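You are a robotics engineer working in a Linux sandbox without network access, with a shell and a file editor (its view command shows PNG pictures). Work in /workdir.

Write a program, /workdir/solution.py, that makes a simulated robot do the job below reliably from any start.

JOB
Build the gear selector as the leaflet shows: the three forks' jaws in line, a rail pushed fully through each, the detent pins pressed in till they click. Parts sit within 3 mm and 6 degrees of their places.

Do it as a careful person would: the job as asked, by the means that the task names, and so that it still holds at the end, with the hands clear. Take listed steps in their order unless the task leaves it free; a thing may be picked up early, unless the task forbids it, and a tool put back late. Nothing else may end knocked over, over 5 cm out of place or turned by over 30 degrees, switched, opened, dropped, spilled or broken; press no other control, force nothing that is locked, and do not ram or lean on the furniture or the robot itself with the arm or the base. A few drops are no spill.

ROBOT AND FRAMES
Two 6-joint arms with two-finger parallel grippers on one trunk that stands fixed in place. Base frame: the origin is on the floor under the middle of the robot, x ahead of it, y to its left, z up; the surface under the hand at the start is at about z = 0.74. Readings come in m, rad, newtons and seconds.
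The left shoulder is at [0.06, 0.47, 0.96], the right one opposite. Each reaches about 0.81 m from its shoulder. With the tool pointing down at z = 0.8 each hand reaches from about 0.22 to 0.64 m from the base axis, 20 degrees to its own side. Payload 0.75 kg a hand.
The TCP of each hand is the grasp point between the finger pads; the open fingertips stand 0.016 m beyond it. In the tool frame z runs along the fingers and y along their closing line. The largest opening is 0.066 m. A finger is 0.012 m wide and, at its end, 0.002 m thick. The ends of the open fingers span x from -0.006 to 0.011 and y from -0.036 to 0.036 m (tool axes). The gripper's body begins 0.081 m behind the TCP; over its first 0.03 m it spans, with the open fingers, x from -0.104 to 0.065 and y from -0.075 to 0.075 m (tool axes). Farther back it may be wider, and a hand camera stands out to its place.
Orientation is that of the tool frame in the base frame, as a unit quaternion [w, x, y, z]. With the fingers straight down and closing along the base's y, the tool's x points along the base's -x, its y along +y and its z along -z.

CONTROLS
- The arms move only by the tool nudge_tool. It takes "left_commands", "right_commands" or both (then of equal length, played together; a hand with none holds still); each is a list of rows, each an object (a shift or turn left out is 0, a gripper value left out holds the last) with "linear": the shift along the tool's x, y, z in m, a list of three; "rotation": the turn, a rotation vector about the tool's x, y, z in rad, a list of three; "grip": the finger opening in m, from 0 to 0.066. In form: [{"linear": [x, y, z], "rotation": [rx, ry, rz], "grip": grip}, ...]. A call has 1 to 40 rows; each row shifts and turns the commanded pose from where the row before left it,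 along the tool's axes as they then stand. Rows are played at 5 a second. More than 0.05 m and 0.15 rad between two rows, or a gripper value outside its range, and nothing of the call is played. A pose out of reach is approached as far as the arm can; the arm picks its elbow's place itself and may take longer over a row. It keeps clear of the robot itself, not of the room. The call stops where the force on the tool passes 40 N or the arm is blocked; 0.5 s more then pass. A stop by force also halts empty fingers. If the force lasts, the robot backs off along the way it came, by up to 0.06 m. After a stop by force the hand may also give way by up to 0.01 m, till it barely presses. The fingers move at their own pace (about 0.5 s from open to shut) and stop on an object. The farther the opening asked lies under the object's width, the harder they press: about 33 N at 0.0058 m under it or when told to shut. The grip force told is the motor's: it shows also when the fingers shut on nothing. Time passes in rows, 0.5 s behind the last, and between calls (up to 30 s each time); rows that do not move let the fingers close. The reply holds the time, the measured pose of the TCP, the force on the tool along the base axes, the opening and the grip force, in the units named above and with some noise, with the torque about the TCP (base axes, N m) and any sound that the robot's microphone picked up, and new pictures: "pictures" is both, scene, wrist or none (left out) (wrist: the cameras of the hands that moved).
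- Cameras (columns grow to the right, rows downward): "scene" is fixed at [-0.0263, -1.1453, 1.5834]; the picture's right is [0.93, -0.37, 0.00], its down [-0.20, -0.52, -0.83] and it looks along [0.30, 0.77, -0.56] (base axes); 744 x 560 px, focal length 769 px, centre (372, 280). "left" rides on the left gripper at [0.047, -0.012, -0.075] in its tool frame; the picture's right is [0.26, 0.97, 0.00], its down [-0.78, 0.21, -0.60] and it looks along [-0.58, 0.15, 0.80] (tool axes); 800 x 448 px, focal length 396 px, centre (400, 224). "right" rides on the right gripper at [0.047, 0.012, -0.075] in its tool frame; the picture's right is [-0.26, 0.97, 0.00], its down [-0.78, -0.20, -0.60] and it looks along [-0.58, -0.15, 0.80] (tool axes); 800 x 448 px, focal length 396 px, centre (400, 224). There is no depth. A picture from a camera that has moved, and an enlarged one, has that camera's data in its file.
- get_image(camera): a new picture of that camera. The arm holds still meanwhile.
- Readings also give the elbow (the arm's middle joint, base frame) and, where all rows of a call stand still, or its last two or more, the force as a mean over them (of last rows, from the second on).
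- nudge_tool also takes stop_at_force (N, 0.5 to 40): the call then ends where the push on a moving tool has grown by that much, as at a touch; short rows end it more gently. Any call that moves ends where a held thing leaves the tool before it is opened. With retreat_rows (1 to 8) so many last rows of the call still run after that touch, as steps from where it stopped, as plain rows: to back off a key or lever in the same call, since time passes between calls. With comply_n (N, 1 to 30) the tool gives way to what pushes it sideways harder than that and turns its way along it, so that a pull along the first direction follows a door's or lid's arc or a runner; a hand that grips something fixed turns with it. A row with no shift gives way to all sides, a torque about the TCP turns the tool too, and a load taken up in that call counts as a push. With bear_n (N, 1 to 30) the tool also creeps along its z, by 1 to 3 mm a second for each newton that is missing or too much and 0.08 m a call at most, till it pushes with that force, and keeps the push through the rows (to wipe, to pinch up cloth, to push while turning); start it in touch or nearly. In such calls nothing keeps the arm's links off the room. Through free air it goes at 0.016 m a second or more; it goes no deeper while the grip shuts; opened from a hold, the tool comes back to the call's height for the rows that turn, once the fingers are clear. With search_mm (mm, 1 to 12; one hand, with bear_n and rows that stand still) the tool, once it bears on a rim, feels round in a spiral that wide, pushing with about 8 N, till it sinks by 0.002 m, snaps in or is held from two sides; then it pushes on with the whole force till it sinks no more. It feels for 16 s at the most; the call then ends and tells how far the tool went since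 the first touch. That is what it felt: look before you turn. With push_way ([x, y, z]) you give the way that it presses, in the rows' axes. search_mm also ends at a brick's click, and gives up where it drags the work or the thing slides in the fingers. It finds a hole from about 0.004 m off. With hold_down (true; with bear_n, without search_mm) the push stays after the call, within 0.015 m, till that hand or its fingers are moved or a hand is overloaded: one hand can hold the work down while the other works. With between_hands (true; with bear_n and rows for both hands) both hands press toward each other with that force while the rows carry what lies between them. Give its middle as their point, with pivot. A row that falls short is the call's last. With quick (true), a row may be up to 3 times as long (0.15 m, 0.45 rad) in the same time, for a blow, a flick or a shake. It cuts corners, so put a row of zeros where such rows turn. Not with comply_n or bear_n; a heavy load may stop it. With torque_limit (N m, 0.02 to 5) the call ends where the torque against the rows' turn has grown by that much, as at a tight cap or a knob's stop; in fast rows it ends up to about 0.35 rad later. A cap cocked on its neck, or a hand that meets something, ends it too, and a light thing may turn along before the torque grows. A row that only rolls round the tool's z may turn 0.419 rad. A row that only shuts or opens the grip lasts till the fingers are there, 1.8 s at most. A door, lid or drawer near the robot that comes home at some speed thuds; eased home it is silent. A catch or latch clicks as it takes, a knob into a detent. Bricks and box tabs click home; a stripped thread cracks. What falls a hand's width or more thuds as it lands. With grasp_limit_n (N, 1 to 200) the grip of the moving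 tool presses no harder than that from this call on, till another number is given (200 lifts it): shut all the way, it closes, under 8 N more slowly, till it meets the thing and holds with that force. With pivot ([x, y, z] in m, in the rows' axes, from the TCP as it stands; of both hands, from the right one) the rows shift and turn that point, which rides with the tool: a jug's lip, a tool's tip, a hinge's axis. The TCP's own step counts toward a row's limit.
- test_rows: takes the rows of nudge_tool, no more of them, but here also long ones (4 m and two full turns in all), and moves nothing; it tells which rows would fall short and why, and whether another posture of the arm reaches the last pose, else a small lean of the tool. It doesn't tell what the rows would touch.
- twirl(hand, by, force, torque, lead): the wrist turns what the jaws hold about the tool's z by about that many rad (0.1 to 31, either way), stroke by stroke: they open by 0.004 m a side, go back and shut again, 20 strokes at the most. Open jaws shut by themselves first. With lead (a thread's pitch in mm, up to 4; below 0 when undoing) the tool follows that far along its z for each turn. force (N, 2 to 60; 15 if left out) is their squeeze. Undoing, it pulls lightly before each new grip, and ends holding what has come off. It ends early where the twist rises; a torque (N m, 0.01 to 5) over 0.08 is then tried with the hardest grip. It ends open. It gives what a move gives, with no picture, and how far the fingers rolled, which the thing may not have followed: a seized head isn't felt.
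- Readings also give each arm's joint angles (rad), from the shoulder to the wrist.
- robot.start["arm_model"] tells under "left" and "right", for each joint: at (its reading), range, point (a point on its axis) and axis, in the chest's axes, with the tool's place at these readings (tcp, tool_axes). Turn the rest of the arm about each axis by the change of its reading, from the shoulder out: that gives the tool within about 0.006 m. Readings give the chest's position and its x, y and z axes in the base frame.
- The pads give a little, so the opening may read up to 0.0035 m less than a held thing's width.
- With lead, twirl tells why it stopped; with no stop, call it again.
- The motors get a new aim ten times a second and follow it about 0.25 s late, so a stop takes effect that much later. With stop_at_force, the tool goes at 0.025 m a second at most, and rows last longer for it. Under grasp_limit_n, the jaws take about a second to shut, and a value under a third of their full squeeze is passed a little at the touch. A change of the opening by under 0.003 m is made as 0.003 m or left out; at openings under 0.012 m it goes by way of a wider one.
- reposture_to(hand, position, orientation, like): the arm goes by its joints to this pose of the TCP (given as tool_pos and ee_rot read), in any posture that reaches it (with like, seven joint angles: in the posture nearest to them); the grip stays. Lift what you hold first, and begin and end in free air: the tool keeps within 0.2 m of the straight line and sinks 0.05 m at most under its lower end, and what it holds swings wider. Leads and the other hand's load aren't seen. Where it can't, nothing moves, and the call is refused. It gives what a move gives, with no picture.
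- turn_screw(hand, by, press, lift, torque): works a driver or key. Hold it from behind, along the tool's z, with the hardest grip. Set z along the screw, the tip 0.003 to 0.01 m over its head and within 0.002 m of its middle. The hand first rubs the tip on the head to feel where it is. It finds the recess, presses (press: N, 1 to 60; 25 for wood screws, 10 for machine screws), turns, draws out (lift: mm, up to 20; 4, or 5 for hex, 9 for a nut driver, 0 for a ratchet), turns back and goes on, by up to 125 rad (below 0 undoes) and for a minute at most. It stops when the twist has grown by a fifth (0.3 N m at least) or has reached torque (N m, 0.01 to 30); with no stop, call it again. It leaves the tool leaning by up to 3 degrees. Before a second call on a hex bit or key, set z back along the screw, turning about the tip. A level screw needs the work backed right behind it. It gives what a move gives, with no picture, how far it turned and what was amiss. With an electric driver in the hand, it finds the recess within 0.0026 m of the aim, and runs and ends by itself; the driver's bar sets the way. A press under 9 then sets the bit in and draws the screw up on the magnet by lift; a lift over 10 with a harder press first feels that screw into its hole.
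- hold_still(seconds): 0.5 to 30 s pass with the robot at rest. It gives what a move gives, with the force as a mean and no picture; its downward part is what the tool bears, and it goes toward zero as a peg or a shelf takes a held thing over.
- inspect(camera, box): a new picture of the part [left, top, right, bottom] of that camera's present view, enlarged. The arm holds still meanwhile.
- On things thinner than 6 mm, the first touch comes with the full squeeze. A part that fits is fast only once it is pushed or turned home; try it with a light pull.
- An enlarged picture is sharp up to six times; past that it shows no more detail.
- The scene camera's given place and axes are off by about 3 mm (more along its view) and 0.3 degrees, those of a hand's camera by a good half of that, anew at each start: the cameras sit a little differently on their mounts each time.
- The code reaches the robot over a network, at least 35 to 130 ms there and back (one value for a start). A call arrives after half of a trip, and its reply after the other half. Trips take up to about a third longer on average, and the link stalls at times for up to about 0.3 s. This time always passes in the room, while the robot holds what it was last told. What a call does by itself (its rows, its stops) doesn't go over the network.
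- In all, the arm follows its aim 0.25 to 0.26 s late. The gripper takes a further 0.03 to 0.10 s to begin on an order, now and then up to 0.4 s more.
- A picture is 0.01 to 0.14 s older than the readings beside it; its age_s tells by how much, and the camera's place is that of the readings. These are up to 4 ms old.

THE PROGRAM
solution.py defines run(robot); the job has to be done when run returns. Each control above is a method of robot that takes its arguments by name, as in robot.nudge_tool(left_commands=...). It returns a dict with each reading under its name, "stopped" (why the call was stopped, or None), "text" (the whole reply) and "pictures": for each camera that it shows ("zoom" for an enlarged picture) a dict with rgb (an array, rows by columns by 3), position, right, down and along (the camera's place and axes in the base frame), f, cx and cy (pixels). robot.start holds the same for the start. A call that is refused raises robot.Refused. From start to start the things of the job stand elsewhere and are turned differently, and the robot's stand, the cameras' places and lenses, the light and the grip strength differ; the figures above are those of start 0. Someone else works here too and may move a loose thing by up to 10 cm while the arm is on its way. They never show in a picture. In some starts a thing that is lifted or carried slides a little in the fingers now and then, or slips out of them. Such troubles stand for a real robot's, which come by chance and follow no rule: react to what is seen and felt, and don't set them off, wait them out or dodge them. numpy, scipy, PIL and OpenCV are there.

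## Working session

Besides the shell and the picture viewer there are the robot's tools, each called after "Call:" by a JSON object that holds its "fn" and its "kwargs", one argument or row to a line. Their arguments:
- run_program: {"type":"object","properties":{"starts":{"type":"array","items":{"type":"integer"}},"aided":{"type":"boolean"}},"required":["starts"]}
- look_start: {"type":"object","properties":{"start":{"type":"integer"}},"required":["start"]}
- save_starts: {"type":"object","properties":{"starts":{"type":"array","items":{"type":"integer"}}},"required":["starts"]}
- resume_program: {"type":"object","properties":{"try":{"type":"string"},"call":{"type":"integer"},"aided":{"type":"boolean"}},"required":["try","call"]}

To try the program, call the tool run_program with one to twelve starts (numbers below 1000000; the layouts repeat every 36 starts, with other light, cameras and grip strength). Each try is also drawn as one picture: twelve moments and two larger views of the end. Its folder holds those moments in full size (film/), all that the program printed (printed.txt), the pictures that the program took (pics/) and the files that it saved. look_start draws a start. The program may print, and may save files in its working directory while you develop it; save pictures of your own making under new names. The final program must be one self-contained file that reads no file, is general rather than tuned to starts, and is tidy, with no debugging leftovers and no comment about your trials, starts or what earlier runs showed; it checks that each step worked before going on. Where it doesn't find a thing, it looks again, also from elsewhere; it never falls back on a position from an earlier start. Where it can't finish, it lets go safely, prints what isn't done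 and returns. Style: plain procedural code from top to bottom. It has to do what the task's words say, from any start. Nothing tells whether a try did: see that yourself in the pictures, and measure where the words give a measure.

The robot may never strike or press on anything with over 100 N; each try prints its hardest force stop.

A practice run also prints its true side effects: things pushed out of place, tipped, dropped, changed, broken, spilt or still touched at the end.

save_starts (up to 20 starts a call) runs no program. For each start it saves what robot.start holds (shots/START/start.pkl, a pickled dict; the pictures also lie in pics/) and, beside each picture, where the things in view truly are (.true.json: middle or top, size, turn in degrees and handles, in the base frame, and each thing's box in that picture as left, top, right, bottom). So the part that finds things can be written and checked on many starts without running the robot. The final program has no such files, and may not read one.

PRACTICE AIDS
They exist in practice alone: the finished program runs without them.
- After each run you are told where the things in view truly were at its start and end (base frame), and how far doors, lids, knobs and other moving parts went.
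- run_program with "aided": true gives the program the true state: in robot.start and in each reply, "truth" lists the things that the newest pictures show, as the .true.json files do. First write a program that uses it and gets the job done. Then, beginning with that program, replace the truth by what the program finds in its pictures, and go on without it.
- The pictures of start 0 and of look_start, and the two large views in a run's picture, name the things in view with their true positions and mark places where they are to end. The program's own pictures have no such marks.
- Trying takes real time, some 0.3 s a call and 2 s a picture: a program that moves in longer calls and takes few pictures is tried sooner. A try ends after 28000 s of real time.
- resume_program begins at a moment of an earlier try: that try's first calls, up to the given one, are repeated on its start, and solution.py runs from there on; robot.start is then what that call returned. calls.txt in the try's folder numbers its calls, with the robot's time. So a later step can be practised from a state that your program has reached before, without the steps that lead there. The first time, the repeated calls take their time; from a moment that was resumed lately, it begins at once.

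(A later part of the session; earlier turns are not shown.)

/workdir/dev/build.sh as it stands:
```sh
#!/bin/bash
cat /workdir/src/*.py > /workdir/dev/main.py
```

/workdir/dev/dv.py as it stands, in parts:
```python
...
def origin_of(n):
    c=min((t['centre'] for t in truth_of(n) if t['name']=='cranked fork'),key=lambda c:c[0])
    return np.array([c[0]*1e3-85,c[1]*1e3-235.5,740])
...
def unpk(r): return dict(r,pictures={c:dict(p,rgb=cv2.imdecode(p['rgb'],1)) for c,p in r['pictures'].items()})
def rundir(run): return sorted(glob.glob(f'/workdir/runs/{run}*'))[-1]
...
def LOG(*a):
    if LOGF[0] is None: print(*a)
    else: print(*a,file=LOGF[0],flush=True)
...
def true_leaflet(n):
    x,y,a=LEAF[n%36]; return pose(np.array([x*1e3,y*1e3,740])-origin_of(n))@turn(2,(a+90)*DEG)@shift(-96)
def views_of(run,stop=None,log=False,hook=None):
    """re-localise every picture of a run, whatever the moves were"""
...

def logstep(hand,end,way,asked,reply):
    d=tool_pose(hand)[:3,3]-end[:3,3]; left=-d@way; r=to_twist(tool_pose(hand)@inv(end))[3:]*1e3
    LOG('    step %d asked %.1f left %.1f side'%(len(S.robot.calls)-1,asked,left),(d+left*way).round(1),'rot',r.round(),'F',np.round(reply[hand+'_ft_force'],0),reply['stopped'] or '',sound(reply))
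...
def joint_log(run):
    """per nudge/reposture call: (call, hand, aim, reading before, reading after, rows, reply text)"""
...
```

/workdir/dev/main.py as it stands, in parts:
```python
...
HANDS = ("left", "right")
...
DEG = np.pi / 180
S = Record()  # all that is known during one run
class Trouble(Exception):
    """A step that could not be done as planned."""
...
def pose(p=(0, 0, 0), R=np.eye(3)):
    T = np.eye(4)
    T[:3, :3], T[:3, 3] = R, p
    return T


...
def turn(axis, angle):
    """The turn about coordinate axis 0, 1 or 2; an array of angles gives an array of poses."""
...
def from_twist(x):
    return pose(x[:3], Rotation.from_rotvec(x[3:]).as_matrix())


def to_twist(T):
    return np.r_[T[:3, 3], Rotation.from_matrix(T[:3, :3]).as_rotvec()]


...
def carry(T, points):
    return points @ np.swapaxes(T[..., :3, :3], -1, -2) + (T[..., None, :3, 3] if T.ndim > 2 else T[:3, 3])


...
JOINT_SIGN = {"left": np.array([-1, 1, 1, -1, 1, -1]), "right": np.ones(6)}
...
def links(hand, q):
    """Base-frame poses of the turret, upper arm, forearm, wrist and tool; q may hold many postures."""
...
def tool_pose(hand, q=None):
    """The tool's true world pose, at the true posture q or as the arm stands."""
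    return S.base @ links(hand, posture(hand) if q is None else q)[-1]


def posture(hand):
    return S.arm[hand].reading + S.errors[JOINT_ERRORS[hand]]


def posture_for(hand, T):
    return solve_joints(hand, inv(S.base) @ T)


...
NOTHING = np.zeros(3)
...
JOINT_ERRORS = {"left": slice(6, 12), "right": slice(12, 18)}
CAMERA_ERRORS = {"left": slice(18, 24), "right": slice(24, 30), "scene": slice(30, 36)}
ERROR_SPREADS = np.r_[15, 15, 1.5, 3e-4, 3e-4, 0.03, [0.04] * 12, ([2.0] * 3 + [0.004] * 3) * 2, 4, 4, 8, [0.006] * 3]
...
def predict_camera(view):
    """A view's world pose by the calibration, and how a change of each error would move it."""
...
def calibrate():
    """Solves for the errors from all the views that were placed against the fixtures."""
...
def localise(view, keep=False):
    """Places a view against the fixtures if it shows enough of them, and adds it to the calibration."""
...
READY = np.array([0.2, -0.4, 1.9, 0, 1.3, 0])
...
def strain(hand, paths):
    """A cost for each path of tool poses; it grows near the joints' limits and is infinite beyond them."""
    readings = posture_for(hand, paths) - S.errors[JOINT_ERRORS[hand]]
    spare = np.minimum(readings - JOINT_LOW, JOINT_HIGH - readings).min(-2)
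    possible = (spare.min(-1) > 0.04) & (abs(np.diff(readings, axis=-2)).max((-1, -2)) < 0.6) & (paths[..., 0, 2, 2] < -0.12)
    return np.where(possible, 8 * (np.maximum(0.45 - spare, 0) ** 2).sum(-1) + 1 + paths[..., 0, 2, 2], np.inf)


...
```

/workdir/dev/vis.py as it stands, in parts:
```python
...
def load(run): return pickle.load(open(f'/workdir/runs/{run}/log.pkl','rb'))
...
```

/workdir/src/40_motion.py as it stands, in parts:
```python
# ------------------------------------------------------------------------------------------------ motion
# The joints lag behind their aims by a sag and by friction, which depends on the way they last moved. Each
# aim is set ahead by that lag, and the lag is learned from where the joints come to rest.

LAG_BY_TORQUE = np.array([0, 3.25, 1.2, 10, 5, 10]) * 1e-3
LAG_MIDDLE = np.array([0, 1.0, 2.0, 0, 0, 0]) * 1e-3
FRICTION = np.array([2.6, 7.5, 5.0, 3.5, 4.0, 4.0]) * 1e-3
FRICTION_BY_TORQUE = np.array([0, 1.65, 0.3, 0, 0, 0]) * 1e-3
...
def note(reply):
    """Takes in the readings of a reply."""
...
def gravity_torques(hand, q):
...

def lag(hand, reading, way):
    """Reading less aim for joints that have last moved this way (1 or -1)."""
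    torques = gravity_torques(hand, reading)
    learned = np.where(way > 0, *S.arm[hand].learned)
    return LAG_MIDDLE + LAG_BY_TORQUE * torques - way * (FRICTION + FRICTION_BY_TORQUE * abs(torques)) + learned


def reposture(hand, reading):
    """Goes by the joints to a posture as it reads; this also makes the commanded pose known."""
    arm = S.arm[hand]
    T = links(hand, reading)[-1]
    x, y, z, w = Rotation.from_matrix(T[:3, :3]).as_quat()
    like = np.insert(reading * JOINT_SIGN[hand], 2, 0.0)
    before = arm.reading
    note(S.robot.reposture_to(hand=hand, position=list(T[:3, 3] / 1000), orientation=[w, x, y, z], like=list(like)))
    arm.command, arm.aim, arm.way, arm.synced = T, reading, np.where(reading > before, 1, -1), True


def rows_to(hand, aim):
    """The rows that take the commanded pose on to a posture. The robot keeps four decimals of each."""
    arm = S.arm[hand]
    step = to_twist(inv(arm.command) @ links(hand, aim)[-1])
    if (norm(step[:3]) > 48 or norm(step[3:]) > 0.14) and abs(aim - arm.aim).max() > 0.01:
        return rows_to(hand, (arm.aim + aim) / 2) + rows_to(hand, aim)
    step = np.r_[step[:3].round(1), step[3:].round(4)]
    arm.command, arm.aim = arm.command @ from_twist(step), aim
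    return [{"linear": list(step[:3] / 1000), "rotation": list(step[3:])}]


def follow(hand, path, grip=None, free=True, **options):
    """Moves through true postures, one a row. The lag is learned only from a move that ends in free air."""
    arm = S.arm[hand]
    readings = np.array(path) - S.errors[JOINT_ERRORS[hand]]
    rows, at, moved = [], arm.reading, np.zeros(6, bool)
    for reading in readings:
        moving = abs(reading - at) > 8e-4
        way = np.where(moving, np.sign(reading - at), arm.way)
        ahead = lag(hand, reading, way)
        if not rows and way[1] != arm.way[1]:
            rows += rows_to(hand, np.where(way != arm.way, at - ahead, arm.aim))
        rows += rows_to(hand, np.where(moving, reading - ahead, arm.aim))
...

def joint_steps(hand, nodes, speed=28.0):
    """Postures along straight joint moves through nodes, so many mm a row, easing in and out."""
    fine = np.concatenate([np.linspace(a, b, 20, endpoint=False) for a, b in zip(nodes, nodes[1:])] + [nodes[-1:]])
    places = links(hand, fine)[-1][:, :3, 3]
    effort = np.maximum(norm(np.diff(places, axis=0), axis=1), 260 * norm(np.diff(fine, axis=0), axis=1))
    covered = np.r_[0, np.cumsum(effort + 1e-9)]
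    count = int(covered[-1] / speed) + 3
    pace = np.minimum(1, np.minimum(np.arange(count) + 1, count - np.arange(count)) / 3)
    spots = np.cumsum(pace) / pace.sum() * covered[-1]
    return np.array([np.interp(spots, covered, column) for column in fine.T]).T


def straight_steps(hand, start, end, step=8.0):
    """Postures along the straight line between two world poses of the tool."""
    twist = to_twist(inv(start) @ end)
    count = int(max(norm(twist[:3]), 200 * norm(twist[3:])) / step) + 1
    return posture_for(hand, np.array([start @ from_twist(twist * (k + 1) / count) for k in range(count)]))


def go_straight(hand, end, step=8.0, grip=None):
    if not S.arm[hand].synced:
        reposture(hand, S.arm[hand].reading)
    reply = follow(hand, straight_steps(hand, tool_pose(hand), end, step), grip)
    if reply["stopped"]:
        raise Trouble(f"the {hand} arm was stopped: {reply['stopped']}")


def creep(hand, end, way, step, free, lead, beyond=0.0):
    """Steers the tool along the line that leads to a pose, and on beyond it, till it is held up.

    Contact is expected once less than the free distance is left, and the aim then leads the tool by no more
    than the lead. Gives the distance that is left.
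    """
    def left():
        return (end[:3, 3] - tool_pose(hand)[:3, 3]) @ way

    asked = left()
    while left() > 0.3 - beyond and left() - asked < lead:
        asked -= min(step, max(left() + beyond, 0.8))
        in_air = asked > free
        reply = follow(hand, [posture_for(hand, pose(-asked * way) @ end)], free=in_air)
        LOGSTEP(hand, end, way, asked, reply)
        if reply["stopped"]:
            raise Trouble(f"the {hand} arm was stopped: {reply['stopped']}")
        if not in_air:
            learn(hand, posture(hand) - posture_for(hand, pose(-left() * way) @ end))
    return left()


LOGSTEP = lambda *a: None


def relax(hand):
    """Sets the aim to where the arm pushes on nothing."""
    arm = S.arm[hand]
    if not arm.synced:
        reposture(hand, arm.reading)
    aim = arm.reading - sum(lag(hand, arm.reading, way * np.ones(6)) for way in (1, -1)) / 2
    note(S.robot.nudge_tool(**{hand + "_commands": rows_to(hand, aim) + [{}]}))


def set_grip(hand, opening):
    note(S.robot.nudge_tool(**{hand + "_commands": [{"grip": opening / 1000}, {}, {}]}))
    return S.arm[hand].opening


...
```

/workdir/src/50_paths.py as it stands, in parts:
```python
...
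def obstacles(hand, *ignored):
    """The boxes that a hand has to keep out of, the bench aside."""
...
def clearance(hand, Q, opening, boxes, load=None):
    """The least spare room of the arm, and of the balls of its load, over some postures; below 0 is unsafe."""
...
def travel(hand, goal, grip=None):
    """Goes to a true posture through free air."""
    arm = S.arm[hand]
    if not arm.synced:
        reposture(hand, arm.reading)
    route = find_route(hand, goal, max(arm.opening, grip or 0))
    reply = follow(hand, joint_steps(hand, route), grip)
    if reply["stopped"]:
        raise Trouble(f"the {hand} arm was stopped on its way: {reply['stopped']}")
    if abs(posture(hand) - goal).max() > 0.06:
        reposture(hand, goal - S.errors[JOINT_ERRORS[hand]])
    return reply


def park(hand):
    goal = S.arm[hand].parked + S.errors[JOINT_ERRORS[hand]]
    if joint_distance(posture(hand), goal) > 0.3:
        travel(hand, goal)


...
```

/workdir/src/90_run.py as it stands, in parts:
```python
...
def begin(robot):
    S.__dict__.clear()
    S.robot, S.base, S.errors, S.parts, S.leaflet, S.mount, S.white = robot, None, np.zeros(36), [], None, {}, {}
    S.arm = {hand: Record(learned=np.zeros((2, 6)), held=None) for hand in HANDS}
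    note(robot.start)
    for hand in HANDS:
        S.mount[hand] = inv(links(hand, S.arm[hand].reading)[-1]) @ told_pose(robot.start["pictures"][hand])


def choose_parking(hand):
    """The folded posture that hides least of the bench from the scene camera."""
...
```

```bash
cd /workdir; python - <<'E'
s=open('src/40_motion.py').read()
a=s.index('def lag('); b=s.index('def joint_steps(')
s=s[:a]+'''def lag(hand, reading, way):
    """Reading less aim for joints that have last moved this way (1 or -1, or 0 for slack ones)."""
    torques = gravity_torques(hand, reading)
    return LAG_MIDDLE + LAG_BY_TORQUE * torques - way * (FRICTION + FRICTION_BY_TORQUE * abs(torques))


def reposture(hand, reading):
    """Goes by the joints to a posture as it reads; this also makes the commanded pose known."""
    arm = S.arm[hand]
    T = links(hand, reading)[-1]
    like = np.insert(reading * JOINT_SIGN[hand], 2, 0.0)
    arm.way = np.sign(reading - arm.reading)
    note(S.robot.reposture_to(hand=hand, position=list(T[:3, 3] / 1000), like=list(like),
                              orientation=list(np.roll(Rotation.from_matrix(T[:3, :3]).as_quat(), 1))))
    arm.command, arm.aim, arm.planned, arm.trim, arm.synced = T, reading, arm.reading, NOTHING, True


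def rows_to(hand, aim, steady=False):
    """The rows that take the commanded pose on to a posture. The robot keeps four decimals of each.

    The arm follows small turns only in jerks, so a steady move leaves them out.
    """
    arm = S.arm[hand]
    step = to_twist(inv(arm.command) @ pose(arm.trim) @ links(hand, aim)[-1])
    if (norm(step[:3]) > 48 or norm(step[3:]) > 0.14) and abs(aim - arm.aim).max() > 0.01:
        return rows_to(hand, (arm.aim + aim) / 2) + rows_to(hand, aim)
    step = np.r_[step[:3].round(1), step[3:].round(4) * (not steady or norm(step[3:]) > 0.009)]
    arm.command, arm.aim = arm.command @ from_twist(step), aim
    return [{"linear": list(step[:3] / 1000), "rotation": list(step[3:])}]


def follow(hand, path, grip=None, steady=False):
    """Moves through true postures, one a row."""
    arm, rows = S.arm[hand], []
    for reading in np.array(path) - S.errors[JOINT_ERRORS[hand]]:
        change = reading - arm.planned
        moving = (change * arm.way > 0) | (abs(change) > 0.002)
        way = np.where(moving, np.sign(change), arm.way)
        ahead = lag(hand, reading, way)
        if not rows and way[1] != arm.way[1]:
            rows += rows_to(hand, np.where(way != arm.way, arm.planned - ahead, arm.aim))
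        rows += rows_to(hand, np.where(moving, reading - ahead, arm.aim), steady)
        arm.planned, arm.way = np.where(moving, reading, arm.planned), way
    if grip is not None:
        rows[0]["grip"] = grip / 1000
    rows.append({})
    for k in range(0, len(rows), 40):
        reply = note(S.robot.nudge_tool(**{hand + "_commands": rows[k:k + 40]}))
        if reply["stopped"]:
            arm.synced = False
            raise Trouble(f"the {hand} arm was stopped: {reply['stopped']}")
    return reply


'''+s[b:]
a=s.index('def go_straight('); b=s.index('def set_grip(')
s=s[:a]+'''def go_straight(hand, end, step=8.0, grip=None):
    if not S.arm[hand].synced:
        reposture(hand, S.arm[hand].reading)
    follow(hand, straight_steps(hand, tool_pose(hand), end, step), grip, steady=True)


def creep(hand, end, way, key, step, free, lead, beyond=0.0):
    """Steers a key point of the tool along the line that leads to a pose, and on beyond it, till it is held up.

    Contact is expected once less than the free distance is left: the steering ends there, and the aim then
    leads the tool by no more than the lead. Gives the distance that is left.
    """
    arm = S.arm[hand]

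    def miss():
        return carry(end, key) - carry(tool_pose(hand), key)

    asked = miss() @ way
    while miss() @ way > 0.3 - beyond and miss() @ way - asked < lead:
        if asked > free:
            arm.trim = arm.trim + 0.6 * (miss() - asked * way) @ S.base[:3, :3]
        asked -= min(step, max(miss() @ way + beyond, 0.8))
        reply = follow(hand, [posture_for(hand, pose(-asked * way) @ end)], steady=True)
        LOGSTEP(hand, end, way, key, asked, reply)
    return miss() @ way


LOGSTEP = lambda *a: None


def relax(hand):
    """Sets the aim to where the arm pushes on nothing."""
    arm = S.arm[hand]
    if not arm.synced:
        reposture(hand, arm.reading)
    arm.planned, arm.way, arm.trim = arm.reading, np.zeros(6), NOTHING
    note(S.robot.nudge_tool(**{hand + "_commands": rows_to(hand, arm.reading - lag(hand, arm.reading, 0)) + [{}]}))


'''+s[b:]
s=s.replace("FRICTION = np.array([2.6, 7.5, 5.0, 3.5, 4.0, 4.0])","FRICTION = np.array([2.6, 8.0, 6.0, 3.0, 3.0, 2.5])")
s=s.replace("""# The joints lag behind their aims by a sag and by friction, which depends on the way they last moved. Each
# aim is set ahead by that lag, and the lag is learned from where the joints come to rest.""","""# The joints lag behind their aims by a sag and by friction, which depends on the way they last moved. Each
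# aim is set ahead by that lag; what error remains is trimmed out on the last stretch of a fine move.""")
open('src/40_motion.py','w').write(s)
s=open('src/50_paths.py').read()
s=s.replace('''    reply = follow(hand, joint_steps(hand, route), grip)
    if reply["stopped"]:
        raise Trouble(f"the {hand} arm was stopped on its way: {reply['stopped']}")
''','''    arm.trim = NOTHING
    follow(hand, joint_steps(hand, route), grip)
''').replace('''        reposture(hand, goal - S.errors[JOINT_ERRORS[hand]])
    return reply
''','''        reposture(hand, goal - S.errors[JOINT_ERRORS[hand]])
''')
open('src/50_paths.py','w').write(s)
s=open('src/90_run.py').read()
s=s.replace("Record(learned=np.zeros((2, 6)), held=None)","Record(held=None)")
open('src/90_run.py','w').write(s)
s=open('dev/dv.py').read()
s=s.replace('''def logstep(hand,end,way,asked,reply):
    d=tool_pose(hand)[:3,3]-end[:3,3];''','''def logstep(hand,end,way,key,asked,reply):
    d=carry(tool_pose(hand),key)-carry(end,key);''')
open('dev/dv.py','w').write(s)
E
dev/build.sh
cat > dev/x6.py <<'E'
from dv import *
def body(robot):
    begin(robot); S.base=S.first_base=pose(-origin_of(4)); S.leaflet=true_leaflet(4); S.fixes=[]
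    for h in HANDS: S.arm[h].parked=choose_parking(h); reposture(h,S.arm[h].parked)
    rng=np.random.default_rng(1)
    for hand in HANDS:
        sg=1 if hand=='left' else -1; n=0
        while n<8:
            p=np.array([rng.uniform(-80,80),sg*rng.uniform(-40,300),rng.uniform(130,150)])
            end=pose(p)@turn(2,rng.uniform(0,6.3))@turn(1,np.pi+rng.uniform(0,0.6))@turn(2,rng.uniform(0,6.3))
            way,key=[(-Z,carry(inv(end),p-100*Z)),(end[:3,2],NOTHING),(-sg*Y,carry(inv(end),p-sg*150*Y)),(-Z,carry(inv(end),p-20*Z))][n%4]
            if not np.isfinite(strain(hand,np.array([end,pose(-50*way)@end]))) or clearance(hand,posture_for(hand,end),66,obstacles(hand))<10: continue
            n+=1; LOG(hand,n,posture_for(hand,end))
            travel(hand,posture_for(hand,pose(-48*way)@end))
            go_straight(hand,pose(-32*way)@end)
            creep(hand,end,way,key,4.0,0,5.0)
        park(hand)
E
```

```text
(no output)
```

Call:
{"fn": "run_program", "kwargs": {
  "starts": [4]
}}

```text
start 4: the program ran to its end; ended at 268 s after 169 calls; force stops 0; side effects: none; picture: runs/018_start4/film.png
truly, at the start (base frame, m): cranked fork middle [0.505, 0.176, 0.799], turned 0.0 degrees; straight fork middle [0.422, 0.275, 0.795], turned -45.0 degrees; cranked fork middle [0.565, 0.176, 0.799], turned 0.0 degrees; shift rail middle [0.538, -0.146, 0.749], turned -95.0 degrees; shift rail middle [0.404, -0.327, 0.747], turned -113.0 degrees; shift rail middle [0.604, -0.049, 0.747], turned -82.0 degrees; detent pin middle [0.305, 0.135, 0.749], turned 137.0 degrees; detent pin middle [0.652, 0.19, 0.749], turned -91.0 degrees; detent pin middle [0.277, 0.236, 0.749], turned -44.0 degrees
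truly, at the end (base frame, m): cranked fork middle [0.505, 0.176, 0.799], turned 0.0 degrees; straight fork middle [0.422, 0.275, 0.795], turned -45.0 degrees; cranked fork middle [0.565, 0.176, 0.799], turned 0.0 degrees; shift rail middle [0.538, -0.146, 0.749], turned -95.0 degrees; shift rail middle [0.404, -0.327, 0.747], turned -113.0 degrees; shift rail middle [0.604, -0.049, 0.747], turned -82.0 degrees; detent pin middle [0.305, 0.135, 0.749], turned 137.0 degrees; detent pin middle [0.652, 0.19, 0.749], turned -91.0 degrees; detent pin middle [0.277, 0.236, 0.749], turned -44.0 degrees
```

```bash
cd /workdir; cut -c1-85 runs/018_start4/log.txt | sed 's/F \[.*//; s/    step [0-9]* asked//'
```

```text
left 1 [-0.58  0.51  1.48 -0.05  1.33  2.42]
 27.7 left 27.2 side [-0.9 -1.3  0. ] rot [-7. -2. -3.] 
 23.7 left 24.2 side [-1.1 -1.1  0. ] rot [-7. -1. -5.] 
 19.7 left 19.6 side [-0.4 -0.5  0. ] rot [-8. -1. -6.] 
 15.7 left 15.1 side [ 0.6 -0.   0. ] rot [-8. -2. -6.] 
 11.7 left 11.7 side [0.1 0.1 0. ] rot [-7. -0. -7.] 
 7.7 left 8.2 side [ 0.6 -0.3  0. ] rot [-7. -1. -6.] 
 3.7 left 4.0 side [-0.2  0.6  0. ] rot [-7. -1. -5.] 
 -0.3 left -0.3 side [0.2 0.2 0. ] rot [-7. -2. -5.] 
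left 2 [-0.75  0.39  1.67  0.04  1.02 -1.09]
 27.9 left 27.1 side [0.8 1.8 0. ] rot [ 1.  4. -3.] 
 23.9 left 23.6 side [1.3 1.3 0.1] rot [-0.  2. -4.] 
 19.9 left 19.7 side [1.3 1.  0.1] rot [-0.  2. -4.] 
 15.9 left 16.4 side [0.2 0.3 0. ] rot [-1.  3. -4.] 
 11.9 left 11.9 side [0.1 0.1 0. ] rot [-2.  2. -4.] 
 7.9 left 7.8 side [-0.4 -0.4 -0. ] rot [ 4.  1. -4.] 
 3.9 left 4.2 side [-0.6 -0.7 -0. ] rot [ 4.  1. -5.] 
 -0.1 left -0.1 side [-0.2 -0.8  0. ] rot [ 5.  1. -5.] 
left 3 [-0.95  0.66  1.19 -0.14  1.03 -2.77]
 27.4 left 26.5 side [-0.   0.   0.6] rot [-9. -4. -1.] 
 23.4 left 23.5 side [-0.4  0.  -0.1] rot [-8. -4. -1.] 
 19.4 left 19.6 side [-0.8  0.   0.3] rot [-8. -2. -1.] 
 15.4 left 14.8 side [0.1 0.  0.1] rot [-9. -3. -1.] 
 11.4 left 11.6 side [0.1 0.  0.6] rot [-9. -3. -1.] 
 7.4 left 8.0 side [-0.5  0.   0.1] rot [-8. -3. -2.] 
 3.4 left 3.8 side [ 0.1  0.  -0.6] rot [-8. -2. -2.] 
 -0.4 left -1.2 side [0.9 0.  0.5] rot [-8. -4. -1.] 
left 4 [-0.62  0.69  1.13 -0.07  1.25 -2.51]
 26.6 left 26.2 side [0.7 0.1 0. ] rot [-3. -6. -3.] 
 22.6 left 22.5 side [0.5 0.4 0. ] rot [-3. -6. -3.] 
 18.6 left 18.5 side [0.1 0.7 0. ] rot [-3. -7. -2.] 
 14.6 left 15.1 side [0.1 1.  0. ] rot [-3. -6. -1.] 
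 10.6 left 10.9 side [0.8 0.5 0. ] rot [-3. -7. -1.] 
 6.6 left 4.4 side [-0.6  0.5  0. ] rot [ 3.  2. -2.] 
 2.6 left 3.7 side [-0.6  0.2  0. ] rot [ 3.  2. -2.] 
 -1.1 left -0.9 side [-0.  -0.2  0. ] rot [ 2.  1. -1.] 
left 5 [-0.79  0.63  1.29 -0.36  1.38 -2.  ]
 27.6 left 26.3 side [-1.2  0.3  0. ] rot [ 8.  6. -4.] 
 23.6 left 23.8 side [-0.7 -0.4  0. ] rot [ 6.  4. -5.] 
 19.6 left 19.8 side [-0.5 -1.1  0. ] rot [ 5.  5. -5.] 
 15.6 left 16.1 side [-0.5 -0.6  0. ] rot [ 6.  5. -5.] 
 11.6 left 11.5 side [-0.2 -0.4  0. ] rot [ 5.  5. -7.] 
 7.6 left 7.5 side [-0.1 -0.3  0. ] rot [ 5.  4. -7.] 
 3.6 left 3.7 side [-0.2 -0.1  0. ] rot [ 5.  5. -8.] 
 -0.1 left 0.4 side [0.2 0.3 0. ] rot [ 5.  4. -7.] 
 -0.9 left -0.3 side [0.3 0.6 0. ] rot [ 5.  5. -8.] 
left 6 [-1.    0.95  0.66  0.27  1.39  0.51]
 26.6 left 22.7 side [-1.1  0.8 -0.3] rot [7. 3. 0.] 
 22.6 left 21.0 side [-0.6 -0.3 -0.2] rot [5. 3. 1.] 
 18.6 left 18.4 side [-0.2  0.3 -0.1] rot [6. 4. 3.] 
 14.6 left 16.4 side [ 0.6 -0.3  0.2] rot [4. 2. 2.] 
 10.6 left 10.1 side [0.2 0.4 0.1] rot [6. 3. 1.] 
 6.6 left 6.1 side [-0.5  0.3 -0.1] rot [ 7.  4. -0.] 
 2.6 left 1.9 side [-1.1  0.4 -0.3] rot [10.  6. -0.] 
 0.6 left -0.7 side [-0.5  1.4 -0.1] rot [12.  7.  3.] 
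left 7 [-0.79  0.4   1.63  0.06  1.22 -0.72]
 27.5 left 27.7 side [-0.3  0.  -0.5] rot [-0. -0. -2.] 
 23.5 left 23.3 side [-0.   0.  -0.3] rot [ 1.  1. -2.] 
 19.5 left 19.4 side [-0.   0.   0.4] rot [ 1.  1. -2.] 
 15.5 left 15.7 side [ 0.1  0.  -0.2] rot [ 2.  0. -2.] 
 11.5 left 11.1 side [ 0.4  0.  -0.3] rot [ 2.  1. -1.] 
 7.5 left 6.8 side [-0.7  0.   0.5] rot [ 1. -1. -2.] 
 3.5 left 3.6 side [-0.5  0.   0.3] rot [ 2. -1. -3.] 
 -0.0 left -0.1 side [-0.   0.  -0.3] rot [ 2.  0. -3.] 
left 8 [-0.82  0.54  1.38 -0.05  1.3   2.45]
 27.5 left 26.7 side [-1.4 -0.7  0. ] rot [-1.  1.  6.] 
 23.5 left 22.9 side [-1.  -0.9  0. ] rot [-0.  1.  5.] 
 19.5 left 19.9 side [ 0. -1.  0.] rot [-0.  0.  4.] 
 15.5 left 15.2 side [-0.9  0.2  0. ] rot [-0.  1.  4.] 
 11.5 left 11.2 side [ 0.2 -0.   0. ] rot [-0.  1.  4.] 
 7.5 left 7.7 side [ 0.5 -0.1  0. ] rot [-0.  0.  4.] 
 3.5 left 2.8 side [-0.5  0.8  0. ] rot [1. 1. 4.] 
 0.6 left 0.9 side [-0.3  0.4  0. ] rot [1. 2. 5.] 
 -0.3 left -0.6 side [-0.1  0.4  0. ] rot [2. 2. 5.] 
right 1 [ 0.52  0.54  1.46 -0.4   1.41  0.43]
 27.9 left 27.8 side [-0.2  0.4  0. ] rot [ 2. -8. -1.] 
 23.9 left 23.1 side [-1.3 -0.2  0. ] rot [-3.  0.  1.] 
 19.9 left 19.6 side [-0.7  0.2  0. ] rot [-2.  2.  3.] 
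 15.9 left 17.0 side [0.2 1.  0. ] rot [-1.  0.  4.] 
 11.9 left 12.6 side [-0.3  0.9  0. ] rot [ 2. -1.  6.] 
 7.9 left 8.0 side [-0.2  1.   0. ] rot [1. 0. 6.] 
 3.9 left 3.8 side [-0.2  0.1  0. ] rot [1. 1. 6.] 
 0.1 left -0.4 side [-0.1 -0.   0. ] rot [ 1. -0.  5.] 
right 2 [ 0.51  0.12  2.13  0.49  0.71 -1.69]
 28.2 left 28.4 side [-0.5 -0.4 -0.2] rot [-5.  2. -1.] 
 24.2 left 23.8 side [-0.3 -0.1 -0.1] rot [-4.  2. -2.] 
 20.2 left 19.8 side [-0.3 -0.1 -0. ] rot [-5.  4. -3.] 
 16.2 left 16.3 side [0.  0.4 0.2] rot [-4.  2. -2.] 
 12.2 left 12.4 side [0.6 0.  0.1] rot [-4.  2. -3.] 
 8.2 left 8.2 side [ 0.1 -0.1 -0. ] rot [-5.  3. -3.] 
 4.2 left 4.6 side [-0.1 -0.2 -0.1] rot [-5.  2. -3.] 
 0.2 left 0.1 side [-0.1  0.3  0.1] rot [-4.  2. -3.] 
right 3 [ 0.65  0.53  1.43 -0.35  1.22 -0.14]
 28.5 left 29.1 side [ 0.2  0.  -0.8] rot [-9.  1.  3.] 
 24.5 left 24.7 side [-0.1  0.  -0.2] rot [-8.  0.  2.] 
 20.5 left 19.8 side [-0.6  0.   0.2] rot [-8.  1.  3.] 
 16.5 left 16.5 side [ 0.4  0.  -0. ] rot [-9.  0.  2.] 
 12.5 left 13.0 side [-0.4  0.  -0.8] rot [-9.  2.  3.] 
 8.5 left 8.5 side [0.6 0.  0.6] rot [-8.  0.  3.] 
 4.5 left 4.2 side [-0.8  0.   0.1] rot [-8.  0.  3.] 
 0.5 left 0.4 side [-0.   0.  -0.1] rot [-10.   1.   3.] 
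 -0.3 left -0.5 side [-0.5  0.  -0.1] rot [-9.  1.  3.] 
right 4 [ 0.94  0.79  1.   -0.41  1.31  1.26]
 27.7 left 28.1 side [ 0.1 -0.   0. ] rot [-1. -1. -2.] 
 23.7 left 23.7 side [0.3 0.4 0. ] rot [-2. -1. -0.] 
 19.7 left 19.5 side [-0.1 -0.2  0. ] rot [-0. -1. -3.] 
 15.7 left 16.0 side [-0.1  0.1  0. ] rot [-1. -1. -1.] 
 11.7 left 11.2 side [-0.5 -0.4  0. ] rot [-1. -1. -2.] 
 7.7 left 7.4 side [-0.3  0.   0. ] rot [-2. -0. -3.] 
 3.7 left 3.7 side [-0.3  0.4  0. ] rot [-1. -0. -0.] 
 -0.0 left -0.1 side [-0.2  0.9  0. ] rot [-0. -1. -0.] 
right 5 [ 0.54  0.28  1.84 -0.32  1.    0.73]
 28.4 left 28.6 side [ 0.3 -0.4  0. ] rot [-1. -1. -1.] 
 24.4 left 25.1 side [ 0.8 -0.4  0. ] rot [-1. -1. -1.] 
 20.4 left 20.4 side [ 0.3 -0.8  0. ] rot [-1. -1. -5.] 
 16.4 left 16.5 side [ 0.8 -0.6  0. ] rot [-1. -1. -6.] 
 12.4 left 12.3 side [ 0.3 -0.1  0. ] rot [-0. -3. -6.] 
 8.4 left 8.8 side [ 0.1 -0.3  0. ] rot [-1. -2. -5.] 
 4.4 left 3.8 side [-0.7 -0.2  0. ] rot [-1. -1. -6.] 
 0.6 left 0.2 side [-0.2  0.4  0. ] rot [-0. -2. -6.] 
right 6 [ 0.97  0.61  1.31 -0.16  1.33  2.67]
 28.0 left 28.7 side [ 1.3 -0.6  0.2] rot [ 1.  3. -7.] 
 24.0 left 24.1 side [0.6 0.1 0. ] rot [ 2.  4. -5.] 
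 20.0 left 19.8 side [ 0.  -0.7  0.1] rot [ 0.  5. -4.] 
 16.0 left 15.1 side [-0.1  0.1 -0. ] rot [ 1.  6. -3.] 
 12.0 left 12.2 side [-0.1  0.8 -0.1] rot [ 1.  5. -2.] 
 8.0 left 8.5 side [ 0.3 -0.4  0.1] rot [ 1.  5. -2.] 
 4.0 left 2.9 side [-0.6 -0.2 -0. ] rot [-0.  6. -3.] 
 1.0 left 1.1 side [-0.3  0.  -0. ] rot [ 1.  6. -3.] 
 -0.0 left 0.1 side [-0.2  0.3 -0.1] rot [ 2.  6. -3.] 
right 7 [0.26 0.46 1.56 0.4  1.09 1.08]
 27.5 left 27.2 side [-0.   0.  -0.7] rot [1. 1. 3.] 
 23.5 left 23.5 side [ 0.   0.  -0.4] rot [1. 1. 2.] 
 19.5 left 19.2 side [ 0.3  0.  -0. ] rot [1. 0. 1.] 
 15.5 left 15.4 side [-0.   0.   0.6] rot [1. 0. 2.] 
 11.5 left 11.4 side [-0.4  0.   1. ] rot [1. 0. 2.] 
 7.5 left 7.1 side [0.1 0.  0.1] rot [1. 0. 1.] 
 3.5 left 5.2 side [ 0.4  0.  -0.6] rot [1. 0. 1.] 
 -0.5 left -0.5 side [-0.3  0.  -0. ] rot [ 1. -0.  2.] 
right 8 [ 0.66  0.48  1.54 -0.1   1.03 -1.54]
 28.8 left 28.9 side [-0.3 -0.9  0. ] rot [0. 4. 3.] 
 24.8 left 25.1 side [ 0.2 -0.1  0. ] rot [-0.  4.  4.] 
 20.8 left 21.0 side [0.2 0.6 0. ] rot [1. 2. 4.] 
 16.8 left 17.3 side [-0.2  0.2  0. ] rot [1. 3. 3.] 
 12.8 left 12.0 side [-0.1  0.4  0. ] rot [-0.  3.  6.] 
 8.8 left 9.0 side [0.1 0.6 0. ] rot [0. 3. 5.] 
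 4.8 left 5.2 side [-0.3 -0.1  0. ] rot [-0.  2.  6.] 
 0.8 left 0.6 side [0.4 0.6 0. ] rot [-0.  1.  5.] 
 0.0 left -0.5 side [-0.1  0.   0. ] rot [-1.  2.  6.] 
```

```bash
cd /workdir; cat > dev/t34.py <<'E'
from dv import *
out={}
for run in sys.argv[1:]:
    L=joint_log(run); V=views_of(run)
    S.fixes=[]; fx=[]
    for v in V:
        v.T=predict_camera(v)[0]; n=len(S.fixes); M.localise(v,keep=True)
        if len(S.fixes)>n:
            f=S.fixes[-1]; f.call=v.call; f.quality=v.quality; f.count=v.count
            if v.camera in HANDS:
                e=[e for e in L if e.hand==v.camera and e.call<v.call][-1]; f.lag=e.after-e.aim; f.opening=e.opening
            fx.append(f)
    calibrate()
    pickle.dump(dict(fixes=fx,errors=S.errors,first=S.first_base,mount=S.mount),open(f'tmp/fix_{run}.pkl','wb')); print(run,len(fx))
E
export OMP_NUM_THREADS=1 OPENBLAS_NUM_THREADS=1
python dev/t34.py 015_start16 014_start0 014_start10 014_start14 & python dev/t34.py 015_start2 014_start21 014_start29 014_start8; wait
cat > dev/t35.py <<'E'
from dv import *
from scipy.optimize import least_squares
np.set_printoptions(formatter={'float':lambda x:'%6.2f'%x})
def model(f,x,mode,mount,first):
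    base=from_twist(x[:6])@first
    if f.camera=='scene': return base@f.told@from_twist(x[30:36]),None
    h=f.camera; k=HANDS.index(h); q=f.reading+x[JOINT_ERRORS[h]]
    tau=gravity_torques(h,q); ex=x[36:].reshape(2,-1,6)[k if 'sep' in mode else 0]
    if 'c' in mode: q=q+ex[0]*tau
    if 'b' in mode: q=q+ex[1]*np.clip((f.lag-lag(h,f.reading,0))/(lag(h,f.reading,-1)-lag(h,f.reading,0)),-1,1)
    if 'g' in mode: q=q+ex[2]*np.tanh(tau/0.05)
    if 's' in mode: q=q+ex[3]*(f.reading-READY)
    T=base@links(h,q)[-1]
    return T@mount[h]@from_twist(x[CAMERA_ERRORS[h]]),T
for run in sys.argv[1:]:
    d=pickle.load(open(f'tmp/fix_{run}.pkl','rb')); F=[f for f in d['fixes'] if f.quality>0.4]
    Ls=[np.linalg.cholesky(f.weight).T for f in F]
    for mode in ([],['c'],['b'],['g'],['s','sep'],['c','b','g']):
        spread=np.r_[ERROR_SPREADS,np.tile(np.r_[[0,.002,.002,.02,.02,0]+np.full(6,1e-6),[.003]*6,[.003]*6,[.01]*6],2)]
        def res(x): return np.concatenate([L@to_twist(f.T@inv(model(f,x,mode,d['mount'],d['first'])[0])) for f,L in zip(F,Ls)]+[x/spread])
        r=least_squares(res,np.r_[d['errors'],np.zeros(48)],x_scale=spread,loss='soft_l1',f_scale=2,max_nfev=6)
        E=[]
        for f in F:
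            if f.camera=='scene' or f.count<250: continue
            T,tool=model(f,r.x,mode,d['mount'],d['first']); p=tool[:3,3]; E.append(carry(f.T@inv(T),p)-p)
        E=norm(E,axis=1); ex=r.x[36:].reshape(2,-1,6)[0]*1e3
        print(run,mode,'cost %.0f'%r.cost,'n',len(E),'rms %.2f max %.2f'%(np.sqrt((E**2).mean()),E.max()),*[ex[i] for i,m in enumerate('cbgs') if m in mode],flush=True)
E
python dev/t35.py 015_start16 014_start0 > tmp/o1 & python dev/t35.py 015_start2 014_start21 > tmp/o2; wait; cat tmp/o1 tmp/o2
```

```text
015_start16 60
014_start0 25
014_start10 24
014_start14 24
015_start2 60
014_start21 24
014_start29 25
014_start8 23
015_start16 [] cost 87 n 36 rms 0.74 max 2.68
015_start16 ['c'] cost 82 n 36 rms 0.73 max 2.72 [  0.00   0.22  -0.49  -2.18  -0.52   0.00]
015_start16 ['b'] cost 86 n 36 rms 0.74 max 2.67 [ -0.06  -0.00   0.07   0.09  -0.20   0.06]
015_start16 ['g'] cost 86 n 36 rms 0.74 max 2.69 [ -0.00  -0.06  -0.03  -0.24  -0.22   0.00]
015_start16 ['s', 'sep'] cost 69 n 36 rms 0.68 max 2.40 [  1.85  -0.24  -0.42   0.13   0.34  -0.29]
015_start16 ['c', 'b', 'g'] cost 79 n 36 rms 0.71 max 2.61 [ -0.00   0.23  -0.74  -4.84  -1.12   0.00] [ -0.08  -0.08   0.11   0.17  -0.19   0.11] [  0.00  -0.07   0.02   0.61   0.26   0.00]
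014_start0 [] cost 23 n 19 rms 0.46 max 0.66
014_start0 ['c'] cost 18 n 19 rms 0.43 max 0.75 [  0.00   0.49  -0.60  -0.48  -2.18   0.00]
014_start0 ['b'] cost 22 n 19 rms 0.44 max 0.66 [  0.33   0.21   0.24   0.19  -0.05   0.03]
014_start0 ['g'] cost 23 n 19 rms 0.46 max 0.66 [ -0.00  -0.04   0.06   0.05   0.01   0.00]
014_start0 ['s', 'sep'] cost 13 n 19 rms 0.42 max 0.90 [  5.12   2.78  -1.00  -0.46  -1.40   0.28]
014_start0 ['c', 'b', 'g'] cost 16 n 19 rms 0.40 max 0.71 [  0.00   0.52  -0.71  -2.95  -4.23  -0.00] [  0.13   0.47   0.41   0.08   0.20   0.01] [  0.00  -0.02   0.15   0.42   0.63   0.00]
015_start2 [] cost 48 n 41 rms 0.45 max 1.53
015_start2 ['c'] cost 47 n 41 rms 0.45 max 1.54 [  0.00  -0.10   0.05   0.03  -0.40   0.00]
015_start2 ['b'] cost 46 n 41 rms 0.45 max 1.54 [ -0.02  -0.16  -0.10   0.01   0.08   0.30]
015_start2 ['g'] cost 47 n 41 rms 0.45 max 1.51 [  0.00   0.01  -0.01   0.15  -0.03   0.00]
015_start2 ['s', 'sep'] cost 39 n 41 rms 0.44 max 1.62 [  1.02   1.57   1.12   0.43   1.44   0.04]
015_start2 ['c', 'b', 'g'] cost 45 n 41 rms 0.45 max 1.55 [ -0.00  -0.09   0.26  -1.08  -0.31  -0.00] [ -0.00  -0.17  -0.11   0.01   0.09   0.33] [ -0.00   0.03  -0.01   0.33  -0.05   0.00]
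014_start21 [] cost 19 n 18 rms 0.41 max 0.69
014_start21 ['c'] cost 18 n 18 rms 0.42 max 0.80 [ -0.00  -0.15   0.32  -0.01  -0.42   0.00]
014_start21 ['b'] cost 18 n 18 rms 0.40 max 0.63 [ -0.23   0.02  -0.04   0.16   0.05  -0.23]
014_start21 ['g'] cost 19 n 18 rms 0.42 max 0.76 [ -0.00   0.06   0.03  -0.36  -0.17   0.00]
014_start21 ['s', 'sep'] cost 17 n 18 rms 0.44 max 0.93 [ -0.32   0.48   1.11  -0.76  -0.09   0.24]
014_start21 ['c', 'b', 'g'] cost 17 n 18 rms 0.41 max 0.78 [ -0.00  -0.14   0.74   1.71  -1.27  -0.00] [ -0.13   0.00  -0.13   0.28   0.10  -0.22] [  0.00   0.05  -0.03  -0.67  -0.12   0.00]
```

```bash
cd /workdir; cat > dev/t36.py <<'E'
from dv import *
np.set_printoptions(formatter={'float':lambda x:'%6.2f'%x})
for run in sys.argv[1:]:
    d=pickle.load(open(f'tmp/fix_{run}.pkl','rb')); S.errors=d['errors']; S.first_base=d['first']; S.base=from_twist(S.errors[:6])@S.first_base; S.mount=d['mount']
    print(S.errors[6:18]/DEG,S.errors[18:30]*np.tile([1,1,1,57,57,57],2))
    for f in d['fixes']:
        if f.camera=='scene': continue
        T=predict_camera(f)[0]; p=tool_pose(f.camera,f.reading+S.errors[JOINT_ERRORS[f.camera]])[:3,3]; m=to_twist(f.T@inv(T))
        e=carry(f.T@inv(T),p)-p; chi=m@f.weight@m
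        if norm(e)>0.9 or chi>12: print(run,f.call,f.camera,'q %.2f n %d'%(f.quality,f.count),e,'at housing',m[:3],'chi %.1f'%chi,f.reading)
E
python dev/t36.py 015_start16 015_start2
```

```text
[  0.53  -0.00  -0.65  -2.20   0.44  -0.60  -1.47  -0.40   0.54   3.03  -0.27   1.96] [  1.52   0.82   0.44   0.18  -0.03  -0.05  -0.72  -0.03  -0.05  -0.21   0.00   0.04]
015_start16 35 left q 0.38 n 879 [  0.83   1.07  -0.58] at housing [  0.29   0.86   0.10] chi 10.9 [ -0.35   0.45   1.68  -0.68   0.92   1.10]
015_start16 82 left q 0.49 n 1000 [  0.64   0.83  -2.30] at housing [  0.41   0.41  -0.49] chi 21.6 [  0.15   0.36   2.17  -1.06   1.06   2.02]
015_start16 130 left q 0.41 n 385 [  0.14   1.21  -1.05] at housing [  0.24   0.89  -0.14] chi 20.6 [ -0.36   0.45   2.03  -1.69   0.54   1.86]
015_start16 132 left q 0.46 n 489 [ -0.53   0.59  -1.14] at housing [ -0.21   0.05  -0.68] chi 9.3 [ -0.80   0.69   1.15   0.49   0.97   2.17]
015_start16 173 right q 0.53 n 586 [ -0.44  -0.07   0.19] at housing [ -0.56   0.07   0.15] chi 12.7 [  0.40   0.43   2.22   1.22   1.09  -1.82]
015_start16 180 right q 0.71 n 294 [ -0.75  -0.90  -0.22] at housing [ -0.53  -0.67  -0.06] chi 9.5 [  1.10   0.36   1.58  -0.05   1.19  -1.48]
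015_start16 235 right q 0.68 n 259 [ -0.09  -0.36  -0.96] at housing [ -0.31  -0.20  -0.36] chi 28.0 [  0.55   0.80   1.16  -0.26   0.99   2.12]
[  1.25  -0.04   0.04  -3.50  -0.10   1.95   0.66   0.12  -0.14  -1.92  -0.44  -3.60] [ -1.33   0.72  -1.87  -0.00  -0.01   0.04   0.65   2.01  -0.32   0.18   0.13   0.04]
015_start2 43 right q 0.60 n 302 [  1.04  -0.74  -0.40] at housing [  0.37  -0.43  -0.35] chi 5.4 [ -0.31  -0.21   2.07   0.20   1.57  -0.49]
015_start2 63 left q 0.56 n 461 [ -0.15   0.43  -1.38] at housing [ -0.06   0.05  -0.92] chi 11.5 [ -0.75   0.53   1.41   0.51   0.85   2.14]
```

```bash
cd /workdir; cat > dev/t37.py <<'E'
from dv import *
d=pickle.load(open(rundir('015_start16')+'/rec.pkl','rb'))
ims=[list(unpk(d['calls'][c][2])['pictures'].values())[0]['rgb'] for c in (226,235,250,254,293,298)]
ims=[cv2.resize(i,(800,448)) for i in ims]
cv2.imwrite('tmp/a.png',np.vstack([np.hstack(ims[k:k+2]) for k in(0,2,4)])[...,::-1])
E
python dev/t37.py; cat dev/vis.py | head -30
```

```text
import pickle, numpy as np, cv2
from PIL import Image, ImageDraw
def load(run): return pickle.load(open(f'/workdir/runs/{run}/log.pkl','rb'))
def pics(run,tag=None):
    out=[]
    for e in load(run)['log']:
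        if tag is None or e['tag']==tag:
            out+=list(e['reply']['pictures'].values())
    return out
def mont(ims,cols,name='/workdir/tmp/a.png',scale=1,labels=None):
    ims=[np.asarray(i) for i in ims]
    ims=[np.dstack([i]*3) if i.ndim==2 else i for i in ims]
    if scale!=1: ims=[cv2.resize(i,None,fx=scale,fy=scale,interpolation=cv2.INTER_AREA if scale<1 else cv2.INTER_CUBIC) for i in ims]
    h=max(i.shape[0] for i in ims); w=max(i.shape[1] for i in ims)
    M=Image.new('RGB',(w*cols,h*((len(ims)+cols-1)//cols)))
    for k,i in enumerate(ims):
        M.paste(Image.fromarray(i.astype(np.uint8)),(w*(k%cols),h*(k//cols)))
        if labels: ImageDraw.Draw(M).text((w*(k%cols)+3,h*(k//cols)+3),str(labels[k]),fill=(255,40,40),font_size=16)
    M.save(name)
def ortho(v,T,x0,x1,y0,y1,k=5,step=10):
    from edge import project,app
    xs,ys=np.meshgrid(np.arange(x0,x1,1/k),np.arange(y1,y0,-1/k)); u,_=project(v,app(T,np.dstack([xs,ys,0*xs])/1e3))
    im=cv2.remap(v['rgb'],(u[...,0]-.5).astype('f'),(u[...,1]-.5).astype('f'),cv2.INTER_CUBIC)
    for x in range(x0,x1,step):
        for y in range(y1,y0,-step): cv2.circle(im,((x-x0)*k,(y1-y)*k),1,(255,0,0),-1)
    for x in range(x0,x1,2*step): cv2.putText(im,str(x),((x-x0)*k,12),0,.4,(255,255,0))
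    for y in range(y1,y0,-2*step): cv2.putText(im,str(y),(0,(y1-y)*k),0,.4,(255,255,0))
    return im
```

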